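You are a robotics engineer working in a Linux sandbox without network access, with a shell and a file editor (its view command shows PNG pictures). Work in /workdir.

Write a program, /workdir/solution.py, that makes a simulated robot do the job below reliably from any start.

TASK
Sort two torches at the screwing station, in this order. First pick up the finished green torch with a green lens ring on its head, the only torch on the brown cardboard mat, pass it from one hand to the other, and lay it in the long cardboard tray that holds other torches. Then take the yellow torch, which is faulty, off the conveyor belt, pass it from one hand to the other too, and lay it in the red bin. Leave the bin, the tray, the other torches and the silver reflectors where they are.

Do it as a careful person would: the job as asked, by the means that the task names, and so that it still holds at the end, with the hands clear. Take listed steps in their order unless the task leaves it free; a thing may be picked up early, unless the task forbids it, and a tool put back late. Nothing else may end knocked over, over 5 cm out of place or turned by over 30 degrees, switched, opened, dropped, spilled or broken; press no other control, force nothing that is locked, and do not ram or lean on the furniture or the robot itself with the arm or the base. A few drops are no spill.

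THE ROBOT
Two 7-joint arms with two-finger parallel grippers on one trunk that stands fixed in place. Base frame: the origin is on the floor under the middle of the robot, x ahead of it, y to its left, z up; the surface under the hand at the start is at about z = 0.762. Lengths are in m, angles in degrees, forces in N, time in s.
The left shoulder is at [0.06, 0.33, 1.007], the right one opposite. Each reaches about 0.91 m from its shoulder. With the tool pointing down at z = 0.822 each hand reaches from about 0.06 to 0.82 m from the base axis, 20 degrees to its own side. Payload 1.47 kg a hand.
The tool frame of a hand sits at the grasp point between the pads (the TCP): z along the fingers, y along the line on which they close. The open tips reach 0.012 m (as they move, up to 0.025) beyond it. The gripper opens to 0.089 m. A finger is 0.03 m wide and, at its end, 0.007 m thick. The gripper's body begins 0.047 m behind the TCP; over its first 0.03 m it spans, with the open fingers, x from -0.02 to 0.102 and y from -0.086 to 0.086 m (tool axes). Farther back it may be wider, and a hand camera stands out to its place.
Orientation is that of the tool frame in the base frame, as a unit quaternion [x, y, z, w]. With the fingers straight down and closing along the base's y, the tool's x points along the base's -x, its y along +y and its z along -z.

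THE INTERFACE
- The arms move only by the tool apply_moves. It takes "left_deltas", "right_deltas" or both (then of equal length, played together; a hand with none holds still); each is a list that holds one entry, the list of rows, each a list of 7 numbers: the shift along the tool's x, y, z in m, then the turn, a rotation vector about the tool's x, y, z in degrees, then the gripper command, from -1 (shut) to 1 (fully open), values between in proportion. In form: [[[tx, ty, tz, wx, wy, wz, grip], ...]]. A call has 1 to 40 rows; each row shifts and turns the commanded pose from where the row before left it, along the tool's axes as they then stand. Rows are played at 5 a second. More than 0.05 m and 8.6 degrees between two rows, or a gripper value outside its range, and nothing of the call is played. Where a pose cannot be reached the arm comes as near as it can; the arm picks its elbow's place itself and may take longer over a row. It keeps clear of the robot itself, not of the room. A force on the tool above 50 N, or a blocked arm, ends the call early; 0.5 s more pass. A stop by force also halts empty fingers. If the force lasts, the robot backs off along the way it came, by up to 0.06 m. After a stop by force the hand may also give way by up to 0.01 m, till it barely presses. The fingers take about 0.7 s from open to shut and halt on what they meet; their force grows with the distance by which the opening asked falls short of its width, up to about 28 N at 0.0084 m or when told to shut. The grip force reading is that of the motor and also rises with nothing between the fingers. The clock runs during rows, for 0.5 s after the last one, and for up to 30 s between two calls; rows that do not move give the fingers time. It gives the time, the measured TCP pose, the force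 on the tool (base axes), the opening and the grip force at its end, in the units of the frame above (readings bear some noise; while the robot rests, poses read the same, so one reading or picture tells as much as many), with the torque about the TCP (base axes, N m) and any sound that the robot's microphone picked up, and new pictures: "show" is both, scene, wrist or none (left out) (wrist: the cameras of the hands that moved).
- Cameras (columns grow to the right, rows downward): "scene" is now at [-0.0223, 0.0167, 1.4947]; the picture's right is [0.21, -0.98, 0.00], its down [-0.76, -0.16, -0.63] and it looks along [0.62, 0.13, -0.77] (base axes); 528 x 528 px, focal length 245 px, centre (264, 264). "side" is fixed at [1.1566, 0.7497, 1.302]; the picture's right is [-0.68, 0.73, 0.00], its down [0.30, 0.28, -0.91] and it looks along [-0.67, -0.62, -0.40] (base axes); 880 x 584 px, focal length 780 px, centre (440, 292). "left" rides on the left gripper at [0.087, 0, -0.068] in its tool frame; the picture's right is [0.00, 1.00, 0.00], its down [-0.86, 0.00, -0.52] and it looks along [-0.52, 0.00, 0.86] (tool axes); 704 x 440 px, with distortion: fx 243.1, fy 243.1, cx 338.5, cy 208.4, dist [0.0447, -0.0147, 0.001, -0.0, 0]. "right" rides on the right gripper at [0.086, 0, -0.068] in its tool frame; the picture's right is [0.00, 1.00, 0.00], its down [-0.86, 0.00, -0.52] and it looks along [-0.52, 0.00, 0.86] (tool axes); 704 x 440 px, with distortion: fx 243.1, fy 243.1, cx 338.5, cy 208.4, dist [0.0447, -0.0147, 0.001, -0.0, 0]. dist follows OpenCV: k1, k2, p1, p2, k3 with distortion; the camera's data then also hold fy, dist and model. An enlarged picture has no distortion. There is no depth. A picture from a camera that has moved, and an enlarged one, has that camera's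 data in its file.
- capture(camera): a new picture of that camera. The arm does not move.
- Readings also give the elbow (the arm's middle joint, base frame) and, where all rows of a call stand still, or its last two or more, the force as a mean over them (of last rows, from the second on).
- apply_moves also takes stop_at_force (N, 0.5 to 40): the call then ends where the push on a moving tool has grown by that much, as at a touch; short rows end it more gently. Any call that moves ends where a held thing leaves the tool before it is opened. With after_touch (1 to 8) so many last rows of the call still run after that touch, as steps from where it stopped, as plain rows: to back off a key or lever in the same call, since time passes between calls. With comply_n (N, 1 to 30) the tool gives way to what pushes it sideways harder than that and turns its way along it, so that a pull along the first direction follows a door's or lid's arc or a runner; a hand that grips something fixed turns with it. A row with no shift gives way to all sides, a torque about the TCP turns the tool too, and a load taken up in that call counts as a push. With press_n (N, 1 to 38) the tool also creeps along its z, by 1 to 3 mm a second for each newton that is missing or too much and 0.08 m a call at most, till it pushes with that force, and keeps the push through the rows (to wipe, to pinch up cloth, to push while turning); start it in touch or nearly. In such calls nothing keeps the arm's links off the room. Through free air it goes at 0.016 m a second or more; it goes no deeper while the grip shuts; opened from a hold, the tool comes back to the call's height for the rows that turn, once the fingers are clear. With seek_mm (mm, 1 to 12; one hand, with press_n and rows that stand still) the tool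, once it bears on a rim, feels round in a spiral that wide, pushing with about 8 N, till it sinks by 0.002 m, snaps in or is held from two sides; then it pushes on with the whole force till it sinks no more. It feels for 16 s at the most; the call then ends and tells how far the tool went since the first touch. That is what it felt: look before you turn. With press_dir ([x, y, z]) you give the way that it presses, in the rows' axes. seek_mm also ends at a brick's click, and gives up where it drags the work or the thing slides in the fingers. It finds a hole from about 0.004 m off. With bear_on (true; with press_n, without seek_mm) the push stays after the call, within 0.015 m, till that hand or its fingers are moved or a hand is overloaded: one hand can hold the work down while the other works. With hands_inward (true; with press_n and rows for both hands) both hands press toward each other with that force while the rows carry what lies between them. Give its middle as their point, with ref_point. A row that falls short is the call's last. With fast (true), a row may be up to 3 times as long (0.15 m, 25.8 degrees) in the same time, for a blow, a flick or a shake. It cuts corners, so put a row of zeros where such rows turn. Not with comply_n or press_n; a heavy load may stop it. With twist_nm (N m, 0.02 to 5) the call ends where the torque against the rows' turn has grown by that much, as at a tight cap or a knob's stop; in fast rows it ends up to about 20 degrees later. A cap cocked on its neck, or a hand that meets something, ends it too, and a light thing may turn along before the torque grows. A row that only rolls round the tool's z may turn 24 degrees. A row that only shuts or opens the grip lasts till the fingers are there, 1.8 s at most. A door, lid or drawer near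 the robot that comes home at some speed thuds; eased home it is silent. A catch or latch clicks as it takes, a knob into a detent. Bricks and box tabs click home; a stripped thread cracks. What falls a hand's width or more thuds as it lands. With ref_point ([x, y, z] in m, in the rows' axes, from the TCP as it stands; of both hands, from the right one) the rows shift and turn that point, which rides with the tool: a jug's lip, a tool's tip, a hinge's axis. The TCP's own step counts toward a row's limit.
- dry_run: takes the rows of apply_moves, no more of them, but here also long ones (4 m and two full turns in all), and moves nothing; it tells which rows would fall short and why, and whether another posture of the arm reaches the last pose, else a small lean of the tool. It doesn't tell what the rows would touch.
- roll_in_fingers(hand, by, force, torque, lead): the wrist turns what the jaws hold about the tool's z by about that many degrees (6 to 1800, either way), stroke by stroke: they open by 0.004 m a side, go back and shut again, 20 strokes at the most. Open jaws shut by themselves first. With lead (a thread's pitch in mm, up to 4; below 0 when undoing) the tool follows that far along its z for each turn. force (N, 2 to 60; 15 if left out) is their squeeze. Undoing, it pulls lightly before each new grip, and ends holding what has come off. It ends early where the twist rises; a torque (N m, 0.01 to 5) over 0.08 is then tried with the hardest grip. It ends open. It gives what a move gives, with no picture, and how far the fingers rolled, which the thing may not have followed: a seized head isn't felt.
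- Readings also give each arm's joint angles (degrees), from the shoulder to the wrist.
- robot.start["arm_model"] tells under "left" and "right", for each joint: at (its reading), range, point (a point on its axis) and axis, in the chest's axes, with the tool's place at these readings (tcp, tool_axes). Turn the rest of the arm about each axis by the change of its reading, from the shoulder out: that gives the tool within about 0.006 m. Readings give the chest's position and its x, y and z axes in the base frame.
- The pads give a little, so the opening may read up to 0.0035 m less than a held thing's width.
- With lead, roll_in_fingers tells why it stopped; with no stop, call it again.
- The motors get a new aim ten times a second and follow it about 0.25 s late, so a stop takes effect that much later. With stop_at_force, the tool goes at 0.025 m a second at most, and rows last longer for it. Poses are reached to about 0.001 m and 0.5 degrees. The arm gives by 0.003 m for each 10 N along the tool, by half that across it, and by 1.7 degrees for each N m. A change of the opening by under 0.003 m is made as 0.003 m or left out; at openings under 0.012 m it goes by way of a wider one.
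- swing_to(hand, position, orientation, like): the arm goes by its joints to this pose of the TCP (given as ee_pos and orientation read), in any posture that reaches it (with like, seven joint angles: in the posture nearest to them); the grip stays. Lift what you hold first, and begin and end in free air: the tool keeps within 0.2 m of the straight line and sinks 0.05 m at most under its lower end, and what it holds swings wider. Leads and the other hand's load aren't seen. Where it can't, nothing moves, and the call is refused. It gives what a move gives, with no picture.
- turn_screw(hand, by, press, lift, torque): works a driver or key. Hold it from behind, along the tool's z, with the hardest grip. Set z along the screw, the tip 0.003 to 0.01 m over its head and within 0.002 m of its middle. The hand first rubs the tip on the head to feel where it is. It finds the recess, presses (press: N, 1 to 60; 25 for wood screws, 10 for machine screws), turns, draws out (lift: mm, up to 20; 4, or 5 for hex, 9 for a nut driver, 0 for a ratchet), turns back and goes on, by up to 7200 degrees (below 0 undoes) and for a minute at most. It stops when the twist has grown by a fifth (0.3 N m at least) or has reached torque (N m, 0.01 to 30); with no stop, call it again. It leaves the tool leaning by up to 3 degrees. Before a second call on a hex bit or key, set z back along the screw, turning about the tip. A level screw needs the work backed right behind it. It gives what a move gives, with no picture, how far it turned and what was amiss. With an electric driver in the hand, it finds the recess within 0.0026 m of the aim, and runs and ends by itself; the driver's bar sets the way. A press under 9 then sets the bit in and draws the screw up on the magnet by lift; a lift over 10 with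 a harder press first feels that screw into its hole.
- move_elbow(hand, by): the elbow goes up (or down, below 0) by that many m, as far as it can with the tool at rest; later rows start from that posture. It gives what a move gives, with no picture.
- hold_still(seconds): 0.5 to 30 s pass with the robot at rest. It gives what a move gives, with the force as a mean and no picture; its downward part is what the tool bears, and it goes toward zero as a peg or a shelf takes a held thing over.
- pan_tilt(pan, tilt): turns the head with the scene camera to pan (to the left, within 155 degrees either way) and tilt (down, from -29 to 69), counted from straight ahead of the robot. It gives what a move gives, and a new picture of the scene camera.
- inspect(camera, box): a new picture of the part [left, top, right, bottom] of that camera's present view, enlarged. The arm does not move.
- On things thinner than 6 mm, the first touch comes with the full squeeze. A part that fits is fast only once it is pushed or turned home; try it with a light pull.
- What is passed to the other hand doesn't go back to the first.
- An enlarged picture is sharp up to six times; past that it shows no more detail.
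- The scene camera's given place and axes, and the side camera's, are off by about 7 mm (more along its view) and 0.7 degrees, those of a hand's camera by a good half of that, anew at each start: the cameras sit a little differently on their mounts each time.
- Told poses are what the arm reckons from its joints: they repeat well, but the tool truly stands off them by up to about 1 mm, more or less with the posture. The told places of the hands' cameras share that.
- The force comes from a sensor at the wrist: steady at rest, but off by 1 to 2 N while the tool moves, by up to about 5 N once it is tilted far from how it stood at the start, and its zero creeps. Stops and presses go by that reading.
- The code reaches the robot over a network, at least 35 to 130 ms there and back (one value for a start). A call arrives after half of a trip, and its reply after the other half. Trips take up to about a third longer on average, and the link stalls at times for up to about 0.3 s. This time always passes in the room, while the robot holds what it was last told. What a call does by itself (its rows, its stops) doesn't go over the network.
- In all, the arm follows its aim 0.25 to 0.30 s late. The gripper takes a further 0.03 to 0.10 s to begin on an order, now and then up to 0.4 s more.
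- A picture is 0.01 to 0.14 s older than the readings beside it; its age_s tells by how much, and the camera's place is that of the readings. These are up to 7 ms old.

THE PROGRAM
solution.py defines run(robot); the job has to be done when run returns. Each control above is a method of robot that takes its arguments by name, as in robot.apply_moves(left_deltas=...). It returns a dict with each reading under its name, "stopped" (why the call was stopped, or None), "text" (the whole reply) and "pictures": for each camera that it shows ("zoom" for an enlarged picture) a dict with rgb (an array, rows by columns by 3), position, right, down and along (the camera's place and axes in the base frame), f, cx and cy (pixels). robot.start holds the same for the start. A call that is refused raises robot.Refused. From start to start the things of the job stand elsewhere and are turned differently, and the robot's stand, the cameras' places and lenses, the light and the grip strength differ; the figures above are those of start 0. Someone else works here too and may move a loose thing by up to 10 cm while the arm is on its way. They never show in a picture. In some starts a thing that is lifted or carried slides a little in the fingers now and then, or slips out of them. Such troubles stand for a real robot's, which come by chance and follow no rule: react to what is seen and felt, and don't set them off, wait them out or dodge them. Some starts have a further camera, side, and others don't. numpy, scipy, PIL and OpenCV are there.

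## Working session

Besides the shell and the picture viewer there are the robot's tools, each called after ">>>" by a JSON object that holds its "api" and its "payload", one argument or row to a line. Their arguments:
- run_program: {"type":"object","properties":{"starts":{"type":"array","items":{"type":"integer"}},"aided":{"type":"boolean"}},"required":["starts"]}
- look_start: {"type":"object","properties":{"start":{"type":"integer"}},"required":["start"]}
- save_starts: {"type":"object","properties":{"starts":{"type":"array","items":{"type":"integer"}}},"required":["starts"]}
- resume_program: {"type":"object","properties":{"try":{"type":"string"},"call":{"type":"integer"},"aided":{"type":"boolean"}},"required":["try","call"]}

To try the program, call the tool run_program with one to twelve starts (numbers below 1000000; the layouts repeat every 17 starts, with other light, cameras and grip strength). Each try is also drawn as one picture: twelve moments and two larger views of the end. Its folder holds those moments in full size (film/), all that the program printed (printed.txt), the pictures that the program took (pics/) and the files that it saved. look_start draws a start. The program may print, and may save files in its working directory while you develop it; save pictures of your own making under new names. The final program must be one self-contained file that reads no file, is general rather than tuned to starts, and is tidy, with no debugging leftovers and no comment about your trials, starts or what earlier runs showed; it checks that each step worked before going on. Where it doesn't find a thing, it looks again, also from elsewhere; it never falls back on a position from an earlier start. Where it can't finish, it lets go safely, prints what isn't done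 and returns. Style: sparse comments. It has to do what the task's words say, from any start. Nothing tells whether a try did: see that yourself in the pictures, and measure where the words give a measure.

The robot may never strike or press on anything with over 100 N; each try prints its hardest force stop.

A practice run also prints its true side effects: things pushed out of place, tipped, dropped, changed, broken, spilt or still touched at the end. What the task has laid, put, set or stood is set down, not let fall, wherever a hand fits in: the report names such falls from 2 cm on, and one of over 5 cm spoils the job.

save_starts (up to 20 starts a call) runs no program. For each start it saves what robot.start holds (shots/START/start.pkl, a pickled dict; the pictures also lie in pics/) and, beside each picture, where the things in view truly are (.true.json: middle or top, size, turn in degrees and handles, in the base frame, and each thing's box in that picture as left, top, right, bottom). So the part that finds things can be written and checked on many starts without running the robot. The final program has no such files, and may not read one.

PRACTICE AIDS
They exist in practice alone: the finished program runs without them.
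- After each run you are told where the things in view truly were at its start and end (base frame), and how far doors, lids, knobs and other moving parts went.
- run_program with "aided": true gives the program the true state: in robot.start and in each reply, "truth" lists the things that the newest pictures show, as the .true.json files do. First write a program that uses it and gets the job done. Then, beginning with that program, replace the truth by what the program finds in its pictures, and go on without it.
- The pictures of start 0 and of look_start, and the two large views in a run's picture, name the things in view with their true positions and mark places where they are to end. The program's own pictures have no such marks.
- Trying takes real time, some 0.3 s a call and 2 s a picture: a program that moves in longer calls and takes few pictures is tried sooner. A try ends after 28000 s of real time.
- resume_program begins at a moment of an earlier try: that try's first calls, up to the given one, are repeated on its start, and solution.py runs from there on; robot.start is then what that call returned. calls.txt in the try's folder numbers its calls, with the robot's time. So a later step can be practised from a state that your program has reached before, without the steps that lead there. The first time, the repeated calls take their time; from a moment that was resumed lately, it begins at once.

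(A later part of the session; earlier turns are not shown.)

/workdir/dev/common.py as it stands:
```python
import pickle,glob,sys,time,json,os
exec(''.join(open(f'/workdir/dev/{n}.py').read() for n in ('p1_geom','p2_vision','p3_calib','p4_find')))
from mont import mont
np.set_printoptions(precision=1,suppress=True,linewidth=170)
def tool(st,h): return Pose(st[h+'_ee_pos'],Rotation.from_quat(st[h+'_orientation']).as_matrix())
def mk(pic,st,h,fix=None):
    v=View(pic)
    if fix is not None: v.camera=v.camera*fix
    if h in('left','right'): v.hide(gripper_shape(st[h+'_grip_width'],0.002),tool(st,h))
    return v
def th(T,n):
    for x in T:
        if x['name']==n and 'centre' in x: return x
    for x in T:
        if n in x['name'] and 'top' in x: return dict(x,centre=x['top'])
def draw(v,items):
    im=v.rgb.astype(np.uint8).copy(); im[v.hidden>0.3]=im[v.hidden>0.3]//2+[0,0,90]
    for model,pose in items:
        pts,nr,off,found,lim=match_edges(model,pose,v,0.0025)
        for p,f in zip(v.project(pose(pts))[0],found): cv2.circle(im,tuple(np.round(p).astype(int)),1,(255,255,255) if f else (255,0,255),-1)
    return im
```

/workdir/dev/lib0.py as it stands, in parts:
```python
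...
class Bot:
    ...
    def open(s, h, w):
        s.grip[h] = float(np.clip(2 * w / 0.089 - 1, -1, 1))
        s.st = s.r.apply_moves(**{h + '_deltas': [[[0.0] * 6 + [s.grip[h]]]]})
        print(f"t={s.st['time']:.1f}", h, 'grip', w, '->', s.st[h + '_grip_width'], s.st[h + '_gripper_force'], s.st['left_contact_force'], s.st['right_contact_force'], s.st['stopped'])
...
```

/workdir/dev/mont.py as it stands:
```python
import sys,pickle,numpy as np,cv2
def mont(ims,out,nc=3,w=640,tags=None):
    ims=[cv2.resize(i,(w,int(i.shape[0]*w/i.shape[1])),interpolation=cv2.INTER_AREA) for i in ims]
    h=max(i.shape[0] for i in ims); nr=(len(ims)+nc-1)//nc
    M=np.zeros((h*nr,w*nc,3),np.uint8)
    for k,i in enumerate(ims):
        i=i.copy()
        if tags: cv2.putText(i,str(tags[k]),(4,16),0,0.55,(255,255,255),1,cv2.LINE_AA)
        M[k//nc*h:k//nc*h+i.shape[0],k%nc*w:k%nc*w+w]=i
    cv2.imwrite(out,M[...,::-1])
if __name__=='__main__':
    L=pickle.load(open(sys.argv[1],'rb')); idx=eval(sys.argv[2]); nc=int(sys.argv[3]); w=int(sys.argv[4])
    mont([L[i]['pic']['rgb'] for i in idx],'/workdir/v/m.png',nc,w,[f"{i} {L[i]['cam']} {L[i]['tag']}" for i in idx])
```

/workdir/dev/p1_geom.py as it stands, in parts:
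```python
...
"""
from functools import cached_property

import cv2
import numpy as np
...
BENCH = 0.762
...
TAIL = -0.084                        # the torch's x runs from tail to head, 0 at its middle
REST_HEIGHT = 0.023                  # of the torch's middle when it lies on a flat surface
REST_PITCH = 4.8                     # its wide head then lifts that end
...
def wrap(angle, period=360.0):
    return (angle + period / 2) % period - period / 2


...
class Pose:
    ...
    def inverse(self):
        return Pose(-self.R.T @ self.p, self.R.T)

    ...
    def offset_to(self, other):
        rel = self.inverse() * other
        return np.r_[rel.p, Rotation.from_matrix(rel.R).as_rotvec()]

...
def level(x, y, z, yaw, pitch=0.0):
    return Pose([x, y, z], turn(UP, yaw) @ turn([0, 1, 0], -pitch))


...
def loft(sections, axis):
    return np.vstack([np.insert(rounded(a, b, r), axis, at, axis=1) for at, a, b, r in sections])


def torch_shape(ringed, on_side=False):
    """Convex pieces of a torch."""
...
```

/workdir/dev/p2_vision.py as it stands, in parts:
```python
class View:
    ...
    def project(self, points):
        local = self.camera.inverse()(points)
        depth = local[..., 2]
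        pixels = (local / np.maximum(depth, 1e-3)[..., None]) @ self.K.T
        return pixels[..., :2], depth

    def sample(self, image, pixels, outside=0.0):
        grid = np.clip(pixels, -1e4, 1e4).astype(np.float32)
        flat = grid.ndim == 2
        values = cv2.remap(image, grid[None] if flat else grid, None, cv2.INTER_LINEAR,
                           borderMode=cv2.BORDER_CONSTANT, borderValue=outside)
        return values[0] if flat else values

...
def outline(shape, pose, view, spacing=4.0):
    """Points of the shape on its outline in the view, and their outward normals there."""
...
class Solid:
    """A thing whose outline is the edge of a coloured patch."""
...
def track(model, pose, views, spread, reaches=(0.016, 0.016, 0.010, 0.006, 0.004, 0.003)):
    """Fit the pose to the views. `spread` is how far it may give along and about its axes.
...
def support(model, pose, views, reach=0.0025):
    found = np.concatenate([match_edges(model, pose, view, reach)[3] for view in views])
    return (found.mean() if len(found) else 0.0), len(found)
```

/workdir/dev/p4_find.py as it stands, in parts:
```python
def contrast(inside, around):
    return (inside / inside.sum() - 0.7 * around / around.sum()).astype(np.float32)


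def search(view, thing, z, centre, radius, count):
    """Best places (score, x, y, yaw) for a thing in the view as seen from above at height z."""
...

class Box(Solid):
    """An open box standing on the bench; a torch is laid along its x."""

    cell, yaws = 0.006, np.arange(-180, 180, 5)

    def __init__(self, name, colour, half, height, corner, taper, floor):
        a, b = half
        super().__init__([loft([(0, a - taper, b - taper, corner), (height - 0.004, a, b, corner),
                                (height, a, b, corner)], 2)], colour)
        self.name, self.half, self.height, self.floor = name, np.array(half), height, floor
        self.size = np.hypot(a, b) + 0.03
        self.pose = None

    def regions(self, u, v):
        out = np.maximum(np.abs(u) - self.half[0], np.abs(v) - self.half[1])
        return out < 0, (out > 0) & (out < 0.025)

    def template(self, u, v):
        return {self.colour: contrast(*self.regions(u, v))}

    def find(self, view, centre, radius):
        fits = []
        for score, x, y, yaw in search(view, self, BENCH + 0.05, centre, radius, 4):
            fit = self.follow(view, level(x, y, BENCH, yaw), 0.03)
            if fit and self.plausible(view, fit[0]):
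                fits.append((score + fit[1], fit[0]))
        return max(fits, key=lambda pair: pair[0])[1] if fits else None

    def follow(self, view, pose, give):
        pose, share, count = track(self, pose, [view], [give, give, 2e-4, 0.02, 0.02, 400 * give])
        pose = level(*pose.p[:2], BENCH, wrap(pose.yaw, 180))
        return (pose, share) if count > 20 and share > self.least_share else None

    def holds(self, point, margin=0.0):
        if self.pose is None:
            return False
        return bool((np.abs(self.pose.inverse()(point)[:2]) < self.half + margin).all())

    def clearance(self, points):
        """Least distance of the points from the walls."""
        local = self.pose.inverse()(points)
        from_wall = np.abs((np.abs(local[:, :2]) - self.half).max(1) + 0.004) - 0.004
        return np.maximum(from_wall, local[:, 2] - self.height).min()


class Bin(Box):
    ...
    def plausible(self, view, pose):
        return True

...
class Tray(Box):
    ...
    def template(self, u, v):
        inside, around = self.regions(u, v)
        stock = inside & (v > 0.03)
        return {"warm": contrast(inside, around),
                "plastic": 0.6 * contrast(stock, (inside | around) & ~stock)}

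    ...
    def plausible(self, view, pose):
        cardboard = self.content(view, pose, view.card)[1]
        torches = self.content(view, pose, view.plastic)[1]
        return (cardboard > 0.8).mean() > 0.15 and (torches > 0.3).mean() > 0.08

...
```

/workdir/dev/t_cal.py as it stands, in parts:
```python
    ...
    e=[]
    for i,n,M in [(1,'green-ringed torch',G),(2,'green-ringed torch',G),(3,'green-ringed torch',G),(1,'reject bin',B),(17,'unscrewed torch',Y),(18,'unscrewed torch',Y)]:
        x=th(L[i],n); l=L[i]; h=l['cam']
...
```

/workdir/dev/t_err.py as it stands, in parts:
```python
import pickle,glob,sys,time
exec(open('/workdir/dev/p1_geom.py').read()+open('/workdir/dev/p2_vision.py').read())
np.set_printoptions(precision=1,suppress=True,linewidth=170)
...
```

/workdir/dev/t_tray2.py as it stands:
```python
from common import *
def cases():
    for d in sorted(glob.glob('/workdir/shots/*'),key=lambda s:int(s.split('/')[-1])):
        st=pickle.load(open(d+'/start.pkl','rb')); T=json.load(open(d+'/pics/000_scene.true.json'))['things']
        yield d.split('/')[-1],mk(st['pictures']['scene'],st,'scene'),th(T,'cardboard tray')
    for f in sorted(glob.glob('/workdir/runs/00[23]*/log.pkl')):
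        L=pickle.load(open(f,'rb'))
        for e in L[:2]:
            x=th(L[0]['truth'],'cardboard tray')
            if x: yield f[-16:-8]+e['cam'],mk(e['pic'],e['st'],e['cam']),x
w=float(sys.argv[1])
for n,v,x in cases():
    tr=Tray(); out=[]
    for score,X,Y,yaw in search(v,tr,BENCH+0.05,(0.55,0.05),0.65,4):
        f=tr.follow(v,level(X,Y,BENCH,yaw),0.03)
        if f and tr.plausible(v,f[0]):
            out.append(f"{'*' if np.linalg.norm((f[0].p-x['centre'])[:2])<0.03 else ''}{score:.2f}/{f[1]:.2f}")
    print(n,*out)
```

View /workdir/v/m.png

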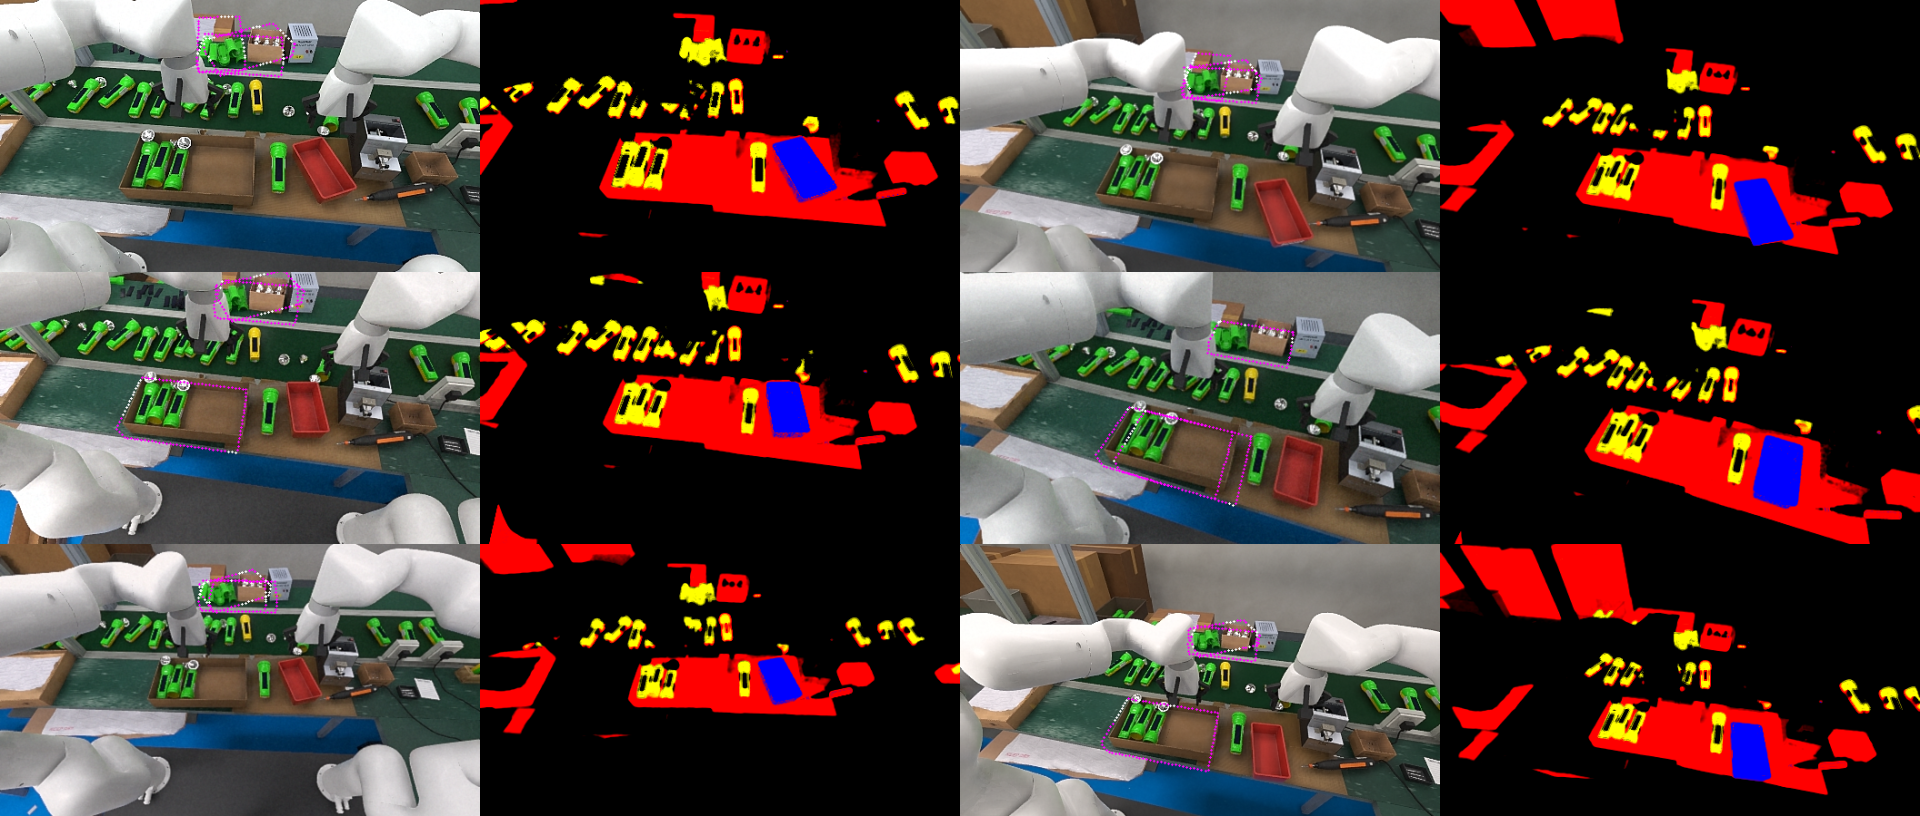

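```bash
cd /workdir/dev; python3 - <<'E'
s=open('p4_find.py').read()
s=s.replace("search(view, self, BENCH + 0.05, centre, radius, 4)","search(view, self, BENCH + 0.03, centre, radius, 4)")
s=s.replace('''        pose, share, count = track(self, pose, [view], [give, give, 2e-4, 0.02, 0.02, 400 * give])
''','''        pose, share, count = track(self, pose, [view], [give, give, 2e-4, 0.02, 0.02, 400 * give],
                                   (give, give, 0.016, 0.010, 0.006, 0.004))
''')
open('p4_find.py','w').write(s)
E
sed -i 's/search(v,tr,BENCH+0.05,(0.55,0.05),0.65,4)/search(v,tr,BENCH+0.03,(0.3,0.0),0.62,4)/' t_tray2.py; python3 t_tray2.py 7
```

```text
0 *0.90/0.92 *0.73/0.92 0.69/0.39 0.67/0.48
1 *0.79/0.98 0.69/0.61 0.68/0.52 0.64/0.57
2 *0.78/0.68 0.72/0.60 0.67/0.60 0.64/0.45
3 *0.84/0.67 0.75/0.58 0.70/0.59 *0.67/0.67
4 *0.81/0.71 0.75/0.56 0.69/0.56 *0.66/0.68
5 *0.78/0.70 0.71/0.57 0.66/0.57
6 *0.83/0.68 0.74/0.59 0.69/0.58 *0.67/0.68
7 *0.91/0.93 *0.78/0.93 0.74/0.47 0.73/0.48
8 *0.74/0.70 0.68/0.62 0.62/0.41
9 *0.78/0.69 0.69/0.65 *0.67/0.68 0.66/0.61
10 *0.83/0.71 0.74/0.60 0.70/0.60 *0.69/0.71
11 *0.78/0.70 0.71/0.60 0.65/0.61
12 *0.81/0.69 0.72/0.56 *0.68/0.69
13 *0.77/0.73 0.68/0.59 0.64/0.66 0.61/0.37
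14 *0.82/0.71 0.71/0.62 *0.67/0.71 0.66/0.60
15 *0.80/0.69 0.68/0.58 *0.66/0.67
16 0.65/0.60
117 *0.78/0.74 0.71/0.60 0.68/0.59
118 0.81/0.62 0.68/0.62 0.65/0.55
119 *0.91/0.79 0.79/0.50 *0.76/0.78 0.75/0.53
120 *0.85/0.97 0.68/0.62 0.67/0.49 0.67/0.54
121 *0.82/0.70 0.71/0.62 0.68/0.61 *0.65/0.71
122 *0.82/0.73 0.69/0.64 0.66/0.64 0.65/0.65
123 *0.83/0.65 0.71/0.60 0.68/0.56 0.67/0.59
124 *0.84/0.70 0.73/0.64 *0.69/0.69 0.66/0.67
125 *0.76/0.69 0.68/0.54 0.66/0.59 *0.63/0.69
126 *0.90/0.94 *0.76/0.94 0.72/0.47 0.71/0.51
127 *0.79/0.65 0.71/0.61 0.66/0.59 *0.63/0.66
128 *0.82/0.70 0.74/0.58 0.70/0.58 *0.68/0.70
129 *0.83/0.70 0.74/0.60 0.69/0.61 0.68/0.57
130 *0.84/0.73 0.74/0.62 *0.68/0.72 0.65/0.61
131 *0.82/0.67 0.73/0.56 0.69/0.58 0.68/0.50
132 *0.82/0.65 0.73/0.61 *0.69/0.65 0.68/0.61
133 *0.75/0.71 0.69/0.63 *0.65/0.72 0.63/0.61
134 *0.81/0.73 0.70/0.64 0.67/0.64 *0.65/0.73
135 0.81/0.58 0.65/0.57 0.63/0.59
136 *0.86/0.92 *0.68/0.92 0.67/0.41 0.66/0.48
2_start0left *0.77/0.52 *0.73/0.52 0.69/0.50
2_start0right
3_start1left 0.70/0.69 0.57/0.64
3_start1right 0.57/0.40
3_start2left *0.66/0.61
3_start2right 0.68/0.47 *0.61/0.48
3_start3left *0.65/0.51 0.60/0.43
3_start3right 0.68/0.55 *0.62/0.56 0.61/0.41
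3_start4left *0.68/0.67
3_start4right
3_start5left *0.67/0.58 0.65/0.36
3_start5right 0.63/0.57
3_start6left *0.67/0.72
3_start6right 0.64/0.37 0.62/0.58
```

```bash
cd /workdir/dev; cat > t_tray4.py <<'E'
from common import *
ims=[]
def cases():
  for s in (16,118,135):
    d=f'/workdir/shots/{s}'; st=pickle.load(open(d+'/start.pkl','rb')); T=json.load(open(d+'/pics/000_scene.true.json'))['things']
    yield mk(st['pictures']['scene'],st,'scene'),th(T,'cardboard tray')
  e=pickle.load(open('/workdir/runs/003_start1/log.pkl','rb'))[0]
  yield mk(e['pic'],e['st'],e['cam']),th(e['truth'],'cardboard tray')
for v,x in cases():
    tr=Tray()
    R=search(v,tr,BENCH+0.03,(0.3,0.0),0.62,5)
    print([f"{sc:.2f} {X-x['centre'][0]:.2f} {Y-x['centre'][1]:.2f} {wrap(yaw-x['yaw']-90):.0f}" for sc,X,Y,yaw in R])
    ims+=[draw(v,[(tr,level(X,Y,BENCH,yaw)) for sc,X,Y,yaw in R[:1]])[100:400],(np.dstack([v.warm,v.plastic,v.red])*255).astype(np.uint8)[100:400]]
mont(ims,'/workdir/v/m.png',4,480)
E
python3 t_tray4.py
```

```text
['0.80 0.05 0.04 5', '0.65 -0.02 0.04 5', '0.62 0.04 -0.22 170', '0.62 0.05 -0.28 100', '0.62 0.04 0.11 5']
['0.81 0.04 0.05 0', '0.68 -0.03 0.04 5', '0.67 0.04 -0.29 100', '0.65 0.02 -0.22 175', '0.61 0.03 0.11 5']
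['0.81 0.04 0.05 5', '0.65 0.04 -0.21 175', '0.63 -0.03 0.04 5', '0.63 0.05 -0.28 100', '0.60 0.40 -0.07 15']
['0.70 0.01 0.03 -2', '0.62 0.08 -0.25 -162', '0.58 0.02 -0.31 -102', '0.57 0.01 -0.04 -2', '0.55 0.12 -0.31 -12']
```

View /workdir/v/m.png

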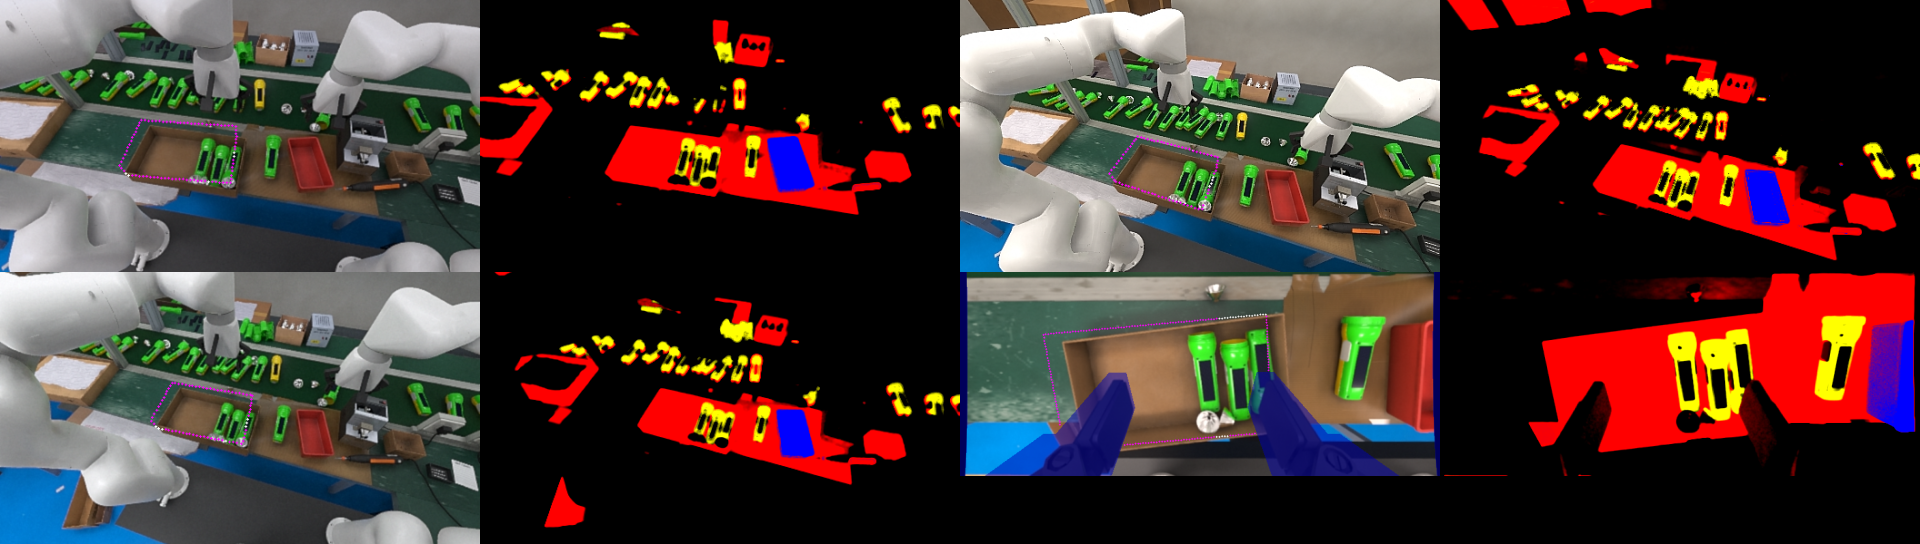

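```bash
cd /workdir/dev; python3 - <<'E'
s=open('p4_find.py').read()
s=s.replace("stock = inside & (v > 0.03)","stock = inside & (v > 0.045)")
s=s.replace('''        for score, x, y, yaw in search(view, self, BENCH + 0.03, centre, radius, 4):
            fit = self.follow(view, level(x, y, BENCH, yaw), 0.03)
            if fit and self.plausible(view, fit[0]):
                fits.append((score + fit[1], fit[0]))
''','''        for score, x, y, yaw in search(view, self, BENCH + 0.03, centre, radius, 3):
            for dx, dy in np.array([(0, 0), (1, 1), (1, -1), (-1, 1), (-1, -1)]) * 0.03:
                fit = self.follow(view, level(x + dx, y + dy, BENCH, yaw), 0.03)
                if fit and self.plausible(view, fit[0]):
                    fits.append((score + fit[1], fit[0]))
''')
open('p4_find.py','w').write(s)
s=open('t_tray2.py').read()
s=s[:s.index('w=float')]+'''out=[]
for n,v,x in cases():
    tr=Tray(); t0=time.time(); P=tr.find(v,(0.3,0),0.62)
    out.append(f"{n}:"+('None' if P is None else f"{np.round((P.p-x['centre'])[:2]*1000).astype(int)}{wrap(P.yaw-x['yaw']-90,180):.0f}/{support(tr,P,[v],0.004)[0]:.2f}"))
print(*out,sep='  '); print(time.time()-t0)
'''
open('t_tray2.py','w').write(s)
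E
python3 t_tray2.py
```

```text
0:[ 7 -8]-0/0.92  1:[-2 -8]0/0.98  2:[-7 10]1/0.69  3:[9 5]1/0.68  4:[15  0]1/0.71  5:[-16   3]1/0.70  6:[-1 -3]1/0.68  7:[0 3]-0/0.93  8:[ 1 -7]0/0.70  9:[  5 -19]0/0.69  10:[11  9]1/0.71  11:[-7 -7]0/0.70  12:[20 11]0/0.69  13:[-10  -9]-0/0.71  14:[ 5 -6]1/0.71  15:[-12 -12]1/0.69  16:[12  2]0/0.81  117:[ 7 -1]1/0.74  118:[1 9]2/0.81  119:[12 19]-1/0.79  120:[4 1]-1/0.97  121:[ 6 -5]0/0.71  122:[4 9]1/0.73  123:[-5 -6]1/0.65  124:[-7  4]1/0.70  125:[4 4]0/0.69  126:[-1 -2]0/0.94  127:[5 9]1/0.65  128:[3 6]1/0.70  129:[3 2]1/0.70  130:[-4  0]-0/0.73  131:[12 -2]0/0.67  132:[ -9 -22]1/0.65  133:[ 8 16]1/0.71  134:[-20  -8]1/0.73  135:[12  2]1/0.81  136:[-12   0]0/0.92  2_start0left:[-2 -1]0/0.52  2_start0right:[  36 -239]5/0.50  3_start1left:[ 1 -4]0/0.84  3_start1right:[  88 -462]-7/0.42  3_start2left:[0 5]1/0.61  3_start2right:[  4 -57]0/0.47  3_start3left:[4 1]1/0.53  3_start3right:[  4 -54]0/0.55  3_start4left:[ 3 -2]1/0.67  3_start4right:[  4 -48]1/0.56  3_start5left:[5 4]1/0.61  3_start5right:[   7 -179]1/0.57  3_start6left:[3 0]1/0.72  3_start6right:[  3 -50]0/0.59
0.51694655418396
```

```bash
cd /workdir; python3 - <<'E'
import pickle,numpy as np
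from scipy.spatial.transform import Rotation as R
np.set_printoptions(precision=2,suppress=True,linewidth=170)
for s in (3,):
    L=pickle.load(open(f'runs/003_start{s}/log.pkl','rb'))
    for e in L:
        h=e['cam']
        if h not in('left','right'): continue
        st=e['st']; z=R.from_quat(st[h+'_orientation']).as_matrix()[:,2]
        print(h[0],e['tag'],np.array(st[h+'_ee_pos']),z,np.round(st[h+'_joint angles']).astype(int),np.array(st[h+'_elbow']))
st=pickle.load(open('shots/0/start.pkl','rb')); print(st['arm_model']['left']['range']); print(st['arm_model']['right']['range']); print(st.keys())
E
```

```text
l survey [0.44 0.25 1.03] [ 0.42 -0.   -0.91] [ -5 -38  17 147   9  45   6] [-0.08  0.3   1.27]
r survey [ 0.44 -0.17  1.03] [ 0.43 -0.   -0.9 ] [ 37 -30  -8 142 -22  47  42] [-0.01 -0.4   1.29]
r look1 [ 0.4  -0.09  0.94] [ 0.57 -0.   -0.82] [ 32 -22   9 152 -41  29  74] [ 0.01 -0.36  1.3 ]
r look2 [ 0.38 -0.08  0.85] [ 0.01 -0.   -1.  ] [ 42  -3  -5 141  -1  42  38] [ 0.09 -0.31  1.3 ]
r atgrip [ 0.38 -0.09  0.79] [ 0.  0. -1.] [ 42   6  -4 143   1  31  37] [ 0.12 -0.28  1.29]
r gripped [ 0.38 -0.09  0.79] [ 0.  0. -1.] [ 42   6  -4 143   1  31  37] [ 0.12 -0.28  1.29]
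r lifted [ 0.38 -0.09  0.92] [-0. -0. -1.] [ 41 -10  -3 135  -1  55  38] [ 0.06 -0.33  1.31]
r held [ 0.42 -0.02  0.97] [-0.  1.  0.] [ 52  10 -42 142 102  90 -59] [ 0.14 -0.28  1.29]
l sees [0.48 0.11 0.97] [ 0.01 -1.   -0.01] [ 17  15 -22 133  89  97 -57] [0.18 0.31 1.28]
l sees2 [0.48 0.05 0.97] [-0.01 -1.    0.  ] [ 21  15 -17 132  96  91 -57] [0.18 0.3  1.28]
l both [0.48 0.   0.97] [ 0. -1.  0.] [ 25  16 -13 131 102  86 -56] [0.18 0.29 1.27]
l got [0.48 0.   0.97] [ 0. -1.  0.] [ 25  16 -13 131 102  86 -56] [0.18 0.29 1.27]
l over [0.41 0.11 0.9 ] [ 0.07 -0.   -1.  ] [ 23  -8  10 139  -1  46  34] [0.07 0.32 1.3 ]
l over2 [0.41 0.11 0.85] [ 0.07  0.   -1.  ] [ 22  -3  10 142  -3  37  36] [0.09 0.31 1.3 ]
l released [0.41 0.11 0.8 ] [ 0.06  0.   -1.  ] [ 22   5  10 144  -6  29  39] [0.13 0.29 1.29]
l after [0.41 0.11 0.95] [ 0.07  0.   -1.  ] [ 22 -13  10 134   0  55  33] [0.04 0.33 1.3 ]
l look1 [0.76 0.   0.94] [ 0.56  0.07 -0.82] [ 25  45   7  68 -36  44  57] [0.28 0.22 1.18]
l look2 [0.73 0.   0.85] [ 0.5   0.06 -0.86] [ 26  48   5  75 -37  37  62] [0.28 0.22 1.16]
l atgrip [0.73 0.   0.79] [ 0.5   0.06 -0.87] [ 26  54   4  74 -38  32  64] [0.3  0.21 1.14]
l gripped [0.73 0.   0.79] [ 0.5   0.06 -0.87] [ 26  54   4  74 -38  32  64] [0.3  0.21 1.14]
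l lifted [ 0.73 -0.    0.92] [ 0.49  0.06 -0.87] [ 25  43   7  71 -32  45  56] [0.27 0.22 1.19]
l held [ 0.42 -0.02  0.97] [ 0.5  -0.87  0.  ] [-31  56  63 155 -30 -68  46] [0.3  0.42 1.15]
r sees [ 0.48 -0.15  0.97] [-0.    1.   -0.01] [ 34  21 -47 131  89 108 -58] [ 0.2  -0.28  1.27]
r sees2 [ 0.47 -0.09  0.97] [-0.    1.    0.01] [ 38  19 -42 133  95 102 -57] [ 0.18 -0.28  1.27]
r both [ 0.48 -0.04  0.97] [ 0.    1.   -0.01] [ 42  18 -38 133 100  96 -56] [ 0.18 -0.27  1.27]
r got [ 0.48 -0.04  0.97] [ 0.    1.   -0.01] [ 42  18 -38 133 100  96 -56] [ 0.18 -0.27  1.27]
r over [ 0.36 -0.26  0.9 ] [ 0.07  0.   -1.  ] [ 20 -31  -6 158  -5  49  17] [-0.04 -0.37  1.28]
r over2 [ 0.36 -0.26  0.85] [ 0.07  0.   -1.  ] [ 20 -24  -6 162  -5  38  17] [-0.01 -0.36  1.3 ]
r released [ 0.36 -0.26  0.8 ] [ 0.06  0.   -1.  ] [ 20 -14  -7 164  -5  26  16] [ 0.04 -0.34  1.3 ]
r after [ 0.36 -0.26  0.95] [ 0.07 -0.   -1.  ] [ 19 -35  -4 152  -4  59  16] [-0.06 -0.38  1.28]
[[-175.0, 175.0], [-116.0, 118.0], [-175.0, 175.0], [-3.0, 181.0], [-175.0, 175.0], [-95.0, 178.0], [-175.0, 175.0]]
[[-175.0, 175.0], [-116.0, 118.0], [-175.0, 175.0], [-3.0, 181.0], [-175.0, 175.0], [-95.0, 178.0], [-175.0, 175.0]]
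dict_keys(['stopped', 'text', 'time', 'left_ee_pos', 'left_orientation', 'left_contact_force', 'left_wrist_torque', 'left_grip_width', 'left_gripper_force', 'left_joint angles', 'left_elbow', 'right_ee_pos', 'right_orientation', 'right_contact_force', 'right_wrist_torque', 'right_grip_width', 'right_gripper_force', 'right_joint angles', 'right_elbow', 'chest position', 'chest axes', 'head pan, tilt', 'pictures', 'arm_model'])
```

```bash
cd /workdir/dev; python3 - <<'E'
s=open('p4_find.py').read()
s=s[:s.index('class Box')]+'''class Box(Solid):
    """An open box standing on the bench; a torch is laid along its x."""

    cell, yaws = 0.006, np.arange(-180, 180, 5)

    def __init__(self, name, colour, half, height, corner, taper):
        a, b = half
        super().__init__([loft([(0, a - taper, b - taper, corner), (height - 0.004, a, b, corner),
                                (height, a, b, corner)], 2)], colour)
        self.name, self.half, self.height = name, np.array(half), height
        self.size = np.hypot(a, b) + 0.03
        self.pose = None

    def regions(self, u, v):
        out = np.maximum(np.abs(u) - self.half[0], np.abs(v) - self.half[1])
        return out < 0, (out > 0) & (out < 0.025)

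    def fit(self, view, pose, give):
        pose, share, count = track(self, pose, [view], [give, give, 2e-4, 0.02, 0.02, 400 * give],
                                   (give, give, 0.016, 0.010, 0.006, 0.004))
        return level(*pose.p[:2], BENCH, pose.yaw), share * (count > 20)

    def find(self, view, centre, radius):
        """Look for the box, most of which has to be in view."""
        fits = []
        for score, x, y, yaw in search(view, self, BENCH + 0.03, centre, radius, 3):
            for dx, dy in np.array([(0, 0), (1, 1), (1, -1), (-1, 1), (-1, -1)]) * 0.03:
                pose, share = self.fit(view, level(x + dx, y + dy, BENCH, yaw), 0.03)
                if share > self.least_share and self.plausible(view, pose):
                    fits.append((score + share, pose))
        if fits:
            self.pose = max(fits, key=lambda pair: pair[0])[1]
        return bool(fits)

    def follow(self, view):
        """Confirm and refine the known place."""
        pose, share = self.fit(view, self.pose, 0.025)
        if share > self.least_share:
            self.pose = pose
        return share > self.least_share

    def plausible(self, view, pose):
        rim = view.project(pose(outline(self.shape, pose, view)[0]))[0]
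        return (view.sample(view.hidden, rim, 1.0) < 0.3).mean() > 0.6

    def holds(self, points):
        if self.pose is None:
            return False
        return bool((np.abs(self.pose.inverse()(points)[..., :2]) < self.half).all())

    def clearance(self, points):
        """Least distance of the points from the walls."""
        local = self.pose.inverse()(points)
        from_wall = np.abs((np.abs(local[:, :2]) - self.half).max(1) + 0.004) - 0.004
        return np.maximum(from_wall, local[:, 2] - self.height).min()


class Bin(Box):
    least_share = 0.6

    def __init__(self):
        super().__init__("red bin", "red", (0.108, 0.0605), 0.060, 0.012, 0.010)

    def template(self, u, v):
        return {"red": contrast(*self.regions(u, v))}

    def free_spots(self, view):
        return [0.0]


class Tray(Box):
    least_share = 0.35               # where it stands on the mat, its edge does not show

    def __init__(self):
        super().__init__("tray", "warm", (0.113, 0.201), 0.067, 0.001, 0.0)

    def template(self, u, v):
        inside, around = self.regions(u, v)
        stock = inside & (v > 0.045)
        return {"warm": contrast(inside, around),
                "plastic": 0.6 * contrast(stock, (inside | around) & ~stock)}

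    def content(self, view, pose, feature):
        """Positions along the tray, and how much of the feature lies across it at each."""
        along = np.arange(-0.18, 0.181, 0.004)
        v, u = np.meshgrid(along, np.arange(-0.085, 0.086, 0.005), indexing="ij")
        pixels = view.project(pose(np.dstack([u, v, np.full_like(u, 0.035)])))[0]
        seen = view.sample(view.hidden, pixels, 1.0) < 0.3
        return along, (view.sample(feature, pixels) * seen).sum(1) / np.maximum(seen.sum(1), 1)

    def plausible(self, view, pose):
        cardboard = self.content(view, pose, view.card)[1]
        torches = self.content(view, pose, view.plastic)[1]
        return (super().plausible(view, pose)
                and (cardboard > 0.8).mean() > 0.15 and (torches > 0.3).mean() > 0.15)

    def free_spots(self, view):
        """Places along the tray, the roomiest first."""
        along, filled = self.content(view, self.pose, 1 - view.card)
        taken = np.r_[along[filled > 0.2], -self.half[1], self.half[1]]
        room = np.abs(along[:, None] - taken).min(1)
        spots = []
        while len(spots) < 3:
            spots.append(along[room.argmax()])
            room[np.abs(along - spots[-1]) < 0.035] = -1
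        return spots


class Torch:
    """One of the two torches. `earlier` holds views that show where the other torches lie."""

    size, cell, yaws = 0.11, 0.004, np.arange(-180, 180, 10)

    def __init__(self, colour, boxes, earlier):
        self.name, self.colour, self.boxes, self.earlier = colour + " torch", colour, boxes, earlier
        self.flat, self.on_side = (Solid(torch_shape(colour == "green", side), "plastic")
                                   for side in (False, True))
        self.model, self.pose, self.past, self.handled = self.flat, None, [], False

    @staticmethod
    def template(u, v):
        out = np.maximum(np.abs(u) + TAIL, np.abs(v) - np.interp(u, (0.036, 0.056), (0.021, 0.028)))
        panel = (np.abs(v) < 0.013) & (u > -0.064) & (u < 0.028)
        return {"plastic": contrast((out < 0) & ~panel, (out > 0.002) & (out < 0.016))}

    def fit(self, view, model, pose):
        """Pose, and the share of the outline that fits. Once handled, it may rest on something."""
        rise, tilt = (0.012, 8) if self.handled else (0.003, 1)
        pose, share, count = track(model, pose, [view], [0.03, 0.03, rise, 0.5, tilt, 15])
        good = count > 12 and pose.p[2] > BENCH + REST_HEIGHT - 0.012 and fill(view, pose) > 0.55
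        return pose, share * good

    def find(self, view, centre, radius):
        rest = BENCH + REST_HEIGHT
        lies = [(self.flat, 0.0, REST_PITCH)]
        if self.handled:
            lies += [(self.on_side, 0.003, 3), (self.flat, 0.035, REST_PITCH),
                     (self.flat, 0.03, 25), (self.flat, 0.03, -20)]
        found = []
        for _, x, y, yaw in search(view, self, rest, centre, radius, int(50 * radius)):
            ray = view.camera.p - [x, y, rest]
            fits = []
            for (model, up, pitch), flip in product(lies, (0, 180)):
                start = level(*(ray * up / ray[2] + [x, y, rest]), yaw + flip, pitch)
                pose, share = self.fit(view, model, start)
                score = share * fill(view, pose) ** 0.5 - 2 * max(pose.p[2] - rest - 0.005, 0)
                fits.append((score, model, pose))
            score, model, pose = max(fits, key=lambda fit: fit[0])
            if score > 0.4 and self.may_be(view, model, pose):
                found.append((score - 0.5 * np.hypot(*(pose.p[:2] - centre[:2])), model, pose))
        if found:
            self.seen_at(*max(found, key=lambda fit: fit[0])[1:])
        return bool(found)

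    def follow(self, view):
        pose, share = self.fit(view, self.model, self.pose)
        if share > 0.6 and self.may_be(view, self.model, pose):
            self.seen_at(self.model, pose)
            return True
        return self.find(view, self.pose.p, 0.2 if self.handled else 0.14)

    def seen_at(self, model, pose):
        self.model, self.pose = model, pose
        self.past.append(pose)

    def may_be(self, view, model, pose):
        """A torch has its own colour on the face with the dark panel, the other one underneath."""
        yellow = patch(view, view.yellow, pose, (0.045, 0.068), 0.014, 0.024)
        if yellow is None:
            yellow = patch(view, view.yellow, pose, (-0.08, -0.068), 0.012, 0.015)
        bare = patch(view, view.plastic, pose, (-0.035, 0.008), 0.006, 0.016)
        if yellow is None or bare is None:
            return False
        own_colour_up, panel_up = (yellow > 0.5) == (self.colour == "yellow"), bare < 0.55
        if self.handled:
            return ((model is self.on_side or own_colour_up == panel_up)
                    and not self.bystander(model, pose))
        if not (own_colour_up and panel_up) or any(box.holds(pose.p) for box in self.boxes):
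            return False
        near_last = self.pose is not None and np.linalg.norm(pose.p - self.pose.p) < 0.14
        return self.colour == "yellow" or near_last or on_cardboard(view, pose) > 0.5

    def bystander(self, model, pose):
        if any(alike(pose, other) for other in self.past):
            return False
        fits = [support(model, pose, [view], 0.005) for view in self.earlier
                if fill(view, pose) > 0.8]
        return any(share > 0.5 and count > 20 for share, count in fits)


def patch(view, feature, pose, span, half_width, height):
    """Mean of a feature over a patch on a torch's upper face, None where that is hidden."""
    points = list(product(np.linspace(*span, 6), np.linspace(-half_width, half_width, 5), [height]))
    pixels = view.project(pose(points))[0]
    seen = view.sample(view.hidden, pixels, 1.0) < 0.3
    return view.sample(feature, pixels)[seen].mean() if seen.sum() > 5 else None


def fill(view, pose):
    """How far both the head and the tail of a torch at this pose have a torch's colour."""
    head = patch(view, view.plastic, pose, (0.045, 0.075), 0.012, 0.022)
    tail = patch(view, view.plastic, pose, (-0.08, -0.067), 0.017, 0.012)
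    return min(0.8 if head is None else head + 0.15, 1.0 if tail is None else tail + 0.4, 1.0)


def alike(a, b):
    offset = a.offset_to(b)
    return abs(offset[0]) < 0.04 and abs(offset[1]) < 0.02 and abs(wrap(a.yaw - b.yaw)) < 20


def on_cardboard(view, pose):
    """Share of cardboard in what lies around a torch, the bin aside."""
    points = list(product(np.linspace(-0.1, 0.1, 15), (-0.06, -0.045, 0.045, 0.06), [-0.02]))
    pixels = view.project(pose(points))[0]
    counts = (1 - view.sample(view.red, pixels)) * (1 - view.sample(view.hidden, pixels, 1.0))
    return view.sample(view.card, pixels) @ counts / max(counts.sum(), 5)


'''
open('p4_find.py','w').write(s)
s=open('p1_geom.py').read()
s=s.replace("from functools import cached_property\n","from functools import cached_property\nfrom itertools import product\n")
open('p1_geom.py','w').write(s)
E
cat > t_find.py <<'E'
from common import *
def err(P,x): return 'None' if P is None else f"{np.round((P.p-x['centre'])[:2]*1000).astype(int)}{wrap(P.yaw-x['yaw']-90,180):.0f}"
for d in sorted(glob.glob('/workdir/shots/*'),key=lambda s:int(s.split('/')[-1])):
    st=pickle.load(open(d+'/start.pkl','rb')); T=json.load(open(d+'/pics/000_scene.true.json'))['things']
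    v=mk(st['pictures']['scene'],st,'scene'); t0=time.time()
    tr,b=Tray(),Bin(); G=Torch('green',(tr,b),[]); Y=Torch('yellow',(tr,b),[])
    for x in (tr,b,G,Y): x.find(v,np.array((0.35,0.0)),0.6)
    print(d.split('/')[-1],'T',err(tr.pose,th(T,'cardboard tray')),tr.pose and f"{tr.free_spots(v)[0]:.2f}",'B',err(b.pose,th(T,'reject bin')),'G',err(G.pose,th(T,'green-ringed torch')),'Y',err(Y.pose,th(T,'unscrewed torch')),f'{time.time()-t0:.1f}s')
E
python3 t_find.py
```

```text
0 T [ 7 -8]-0 -0.09 B [ 5 -6]-0 G [ 5 -5]-0 Y [ 0 -6]1 2.4s
1 T [-2 -8]0 -0.09 B [  1 -10]-0 G [ 0 -8]0 Y [-4 -6]-1 2.5s
2 T [-7 10]1 -0.09 B [-3  5]1 G [-4  6]1 Y [-5 10]0 2.4s
3 T [9 5]1 -0.09 B [ 13 -12]-0 G [15 -5]-0 Y [23 -2]1 2.3s
4 T [15  0]1 -0.09 B [23 -8]1 G [21 -5]0 Y [33 -1]1 2.4s
5 T [-16   3]1 -0.09 B [-14  -4]1 G [-14  -1]0 Y [-12   2]1 2.4s
6 T [-1 -3]1 -0.09 B [  4 -14]-1 G [  3 -10]0 Y [ 7 -7]1 2.4s
7 T [0 3]-0 -0.09 B [1 8]-0 G [0 8]0 Y [-1  8]0 2.5s
8 T [ 1 -7]0 -0.09 B [-1  0]-1 G [ 0 -1]0 Y [-7 -2]-1 2.4s
9 T [  5 -19]0 -0.09 B [  3 -16]-1 G [  3 -16]-1 Y [  5 -19]-1 2.3s
10 T [11  9]1 -0.09 B [11  5]0 G [12  7]0 Y [12  8]1 2.5s
11 T [-7 -7]0 -0.09 B [-7  3]0 G [-7  2]0 Y [-10   3]0 2.3s
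12 T [20 11]0 -0.09 B [18 -4]-1 G [23  0]-1 Y [38 -1]0 2.3s
13 T [-10  -9]-0 -0.09 B [-11   1]-1 G [-14   0]-0 Y [-17  -2]-1 2.4s
14 T [ 5 -6]1 -0.09 B [ 9 -6]-1 G [ 5 -3]-0 Y [ 5 -3]0 2.3s
15 T [-12 -12]1 -0.09 B [ -8 -11]1 G [ -9 -10]0 Y [-13  -8]0 2.4s
16 T [12  2]0 -0.09 B [11  1]1 G [10  2]0 Y [20  3]1 2.3s
117 T [ 7 -1]1 -0.09 B [ 5 -5]1 G [ 7 -4]0 Y [ 5 -4]-0 2.3s
118 T [1 9]2 -0.09 B [ 7 -1]1 G [6 4]1 Y [ 5 10]1 2.4s
119 T [12 19]-1 -0.08 B [15 15]1 G [13 18]0 Y [23 21]1 2.2s
120 T [4 1]-1 -0.09 B [3 1]-0 G [3 2]0 Y [0 3]0 2.2s
121 T [ 6 -4]0 -0.09 B [9 3]-0 G [6 2]0 Y [2 2]0 2.3s
122 T [4 9]1 -0.09 B [ 8 14]-1 G [ 5 14]0 Y [-4 16]1 2.4s
123 T [-5 -6]1 -0.09 B [-3 -5]1 G [-4 -5]0 Y [ 0 -4]1 2.4s
124 T [-7  4]1 -0.09 B [ 2 15]1 G [-3 13]1 Y [-12  19]1 2.3s
125 T [4 4]0 -0.09 B [ 4 -5]-2 G [ 4 -2]-0 Y [ 4 -4]-0 2.4s
126 T [-1 -2]0 -0.09 B [ 8 -6]1 G [ 6 -2]1 Y [4 0]0 2.5s
127 T [5 9]1 -0.09 B [9 7]-1 G [9 9]0 Y [11 11]1 2.3s
128 T [3 6]1 -0.09 B [3 5]-0 G [2 6]0 Y [-2  7]0 2.3s
129 T [3 2]1 -0.09 B [4 1]0 G [4 3]0 Y [1 4]0 2.3s
130 T [-4  0]-0 -0.09 B [-1 -3]0 G [-5 -1]-0 Y [-9 -4]0 2.3s
131 T [12 -2]0 -0.09 B [17 -3]0 G [16 -2]1 Y [16  0]1 2.3s
132 T [ -9 -22]1 -0.09 B [ -3 -17]-1 G [ -6 -16]0 Y [ -8 -17]-0 2.3s
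133 T [ 8 16]1 -0.09 B [12  0]-1 G [12  7]0 Y [25 12]1 2.4s
134 T [-20  -9]1 -0.08 B [-18   6]1 G [-22   4]0 Y [-27   5]1 2.4s
135 T [12  2]1 -0.09 B [14  5]0 G [11  6]1 Y [9 7]1 2.2s
136 T [-12   0]0 -0.09 B [-11   2]0 G [-11   3]0 Y [-13   5]0 2.4s
```

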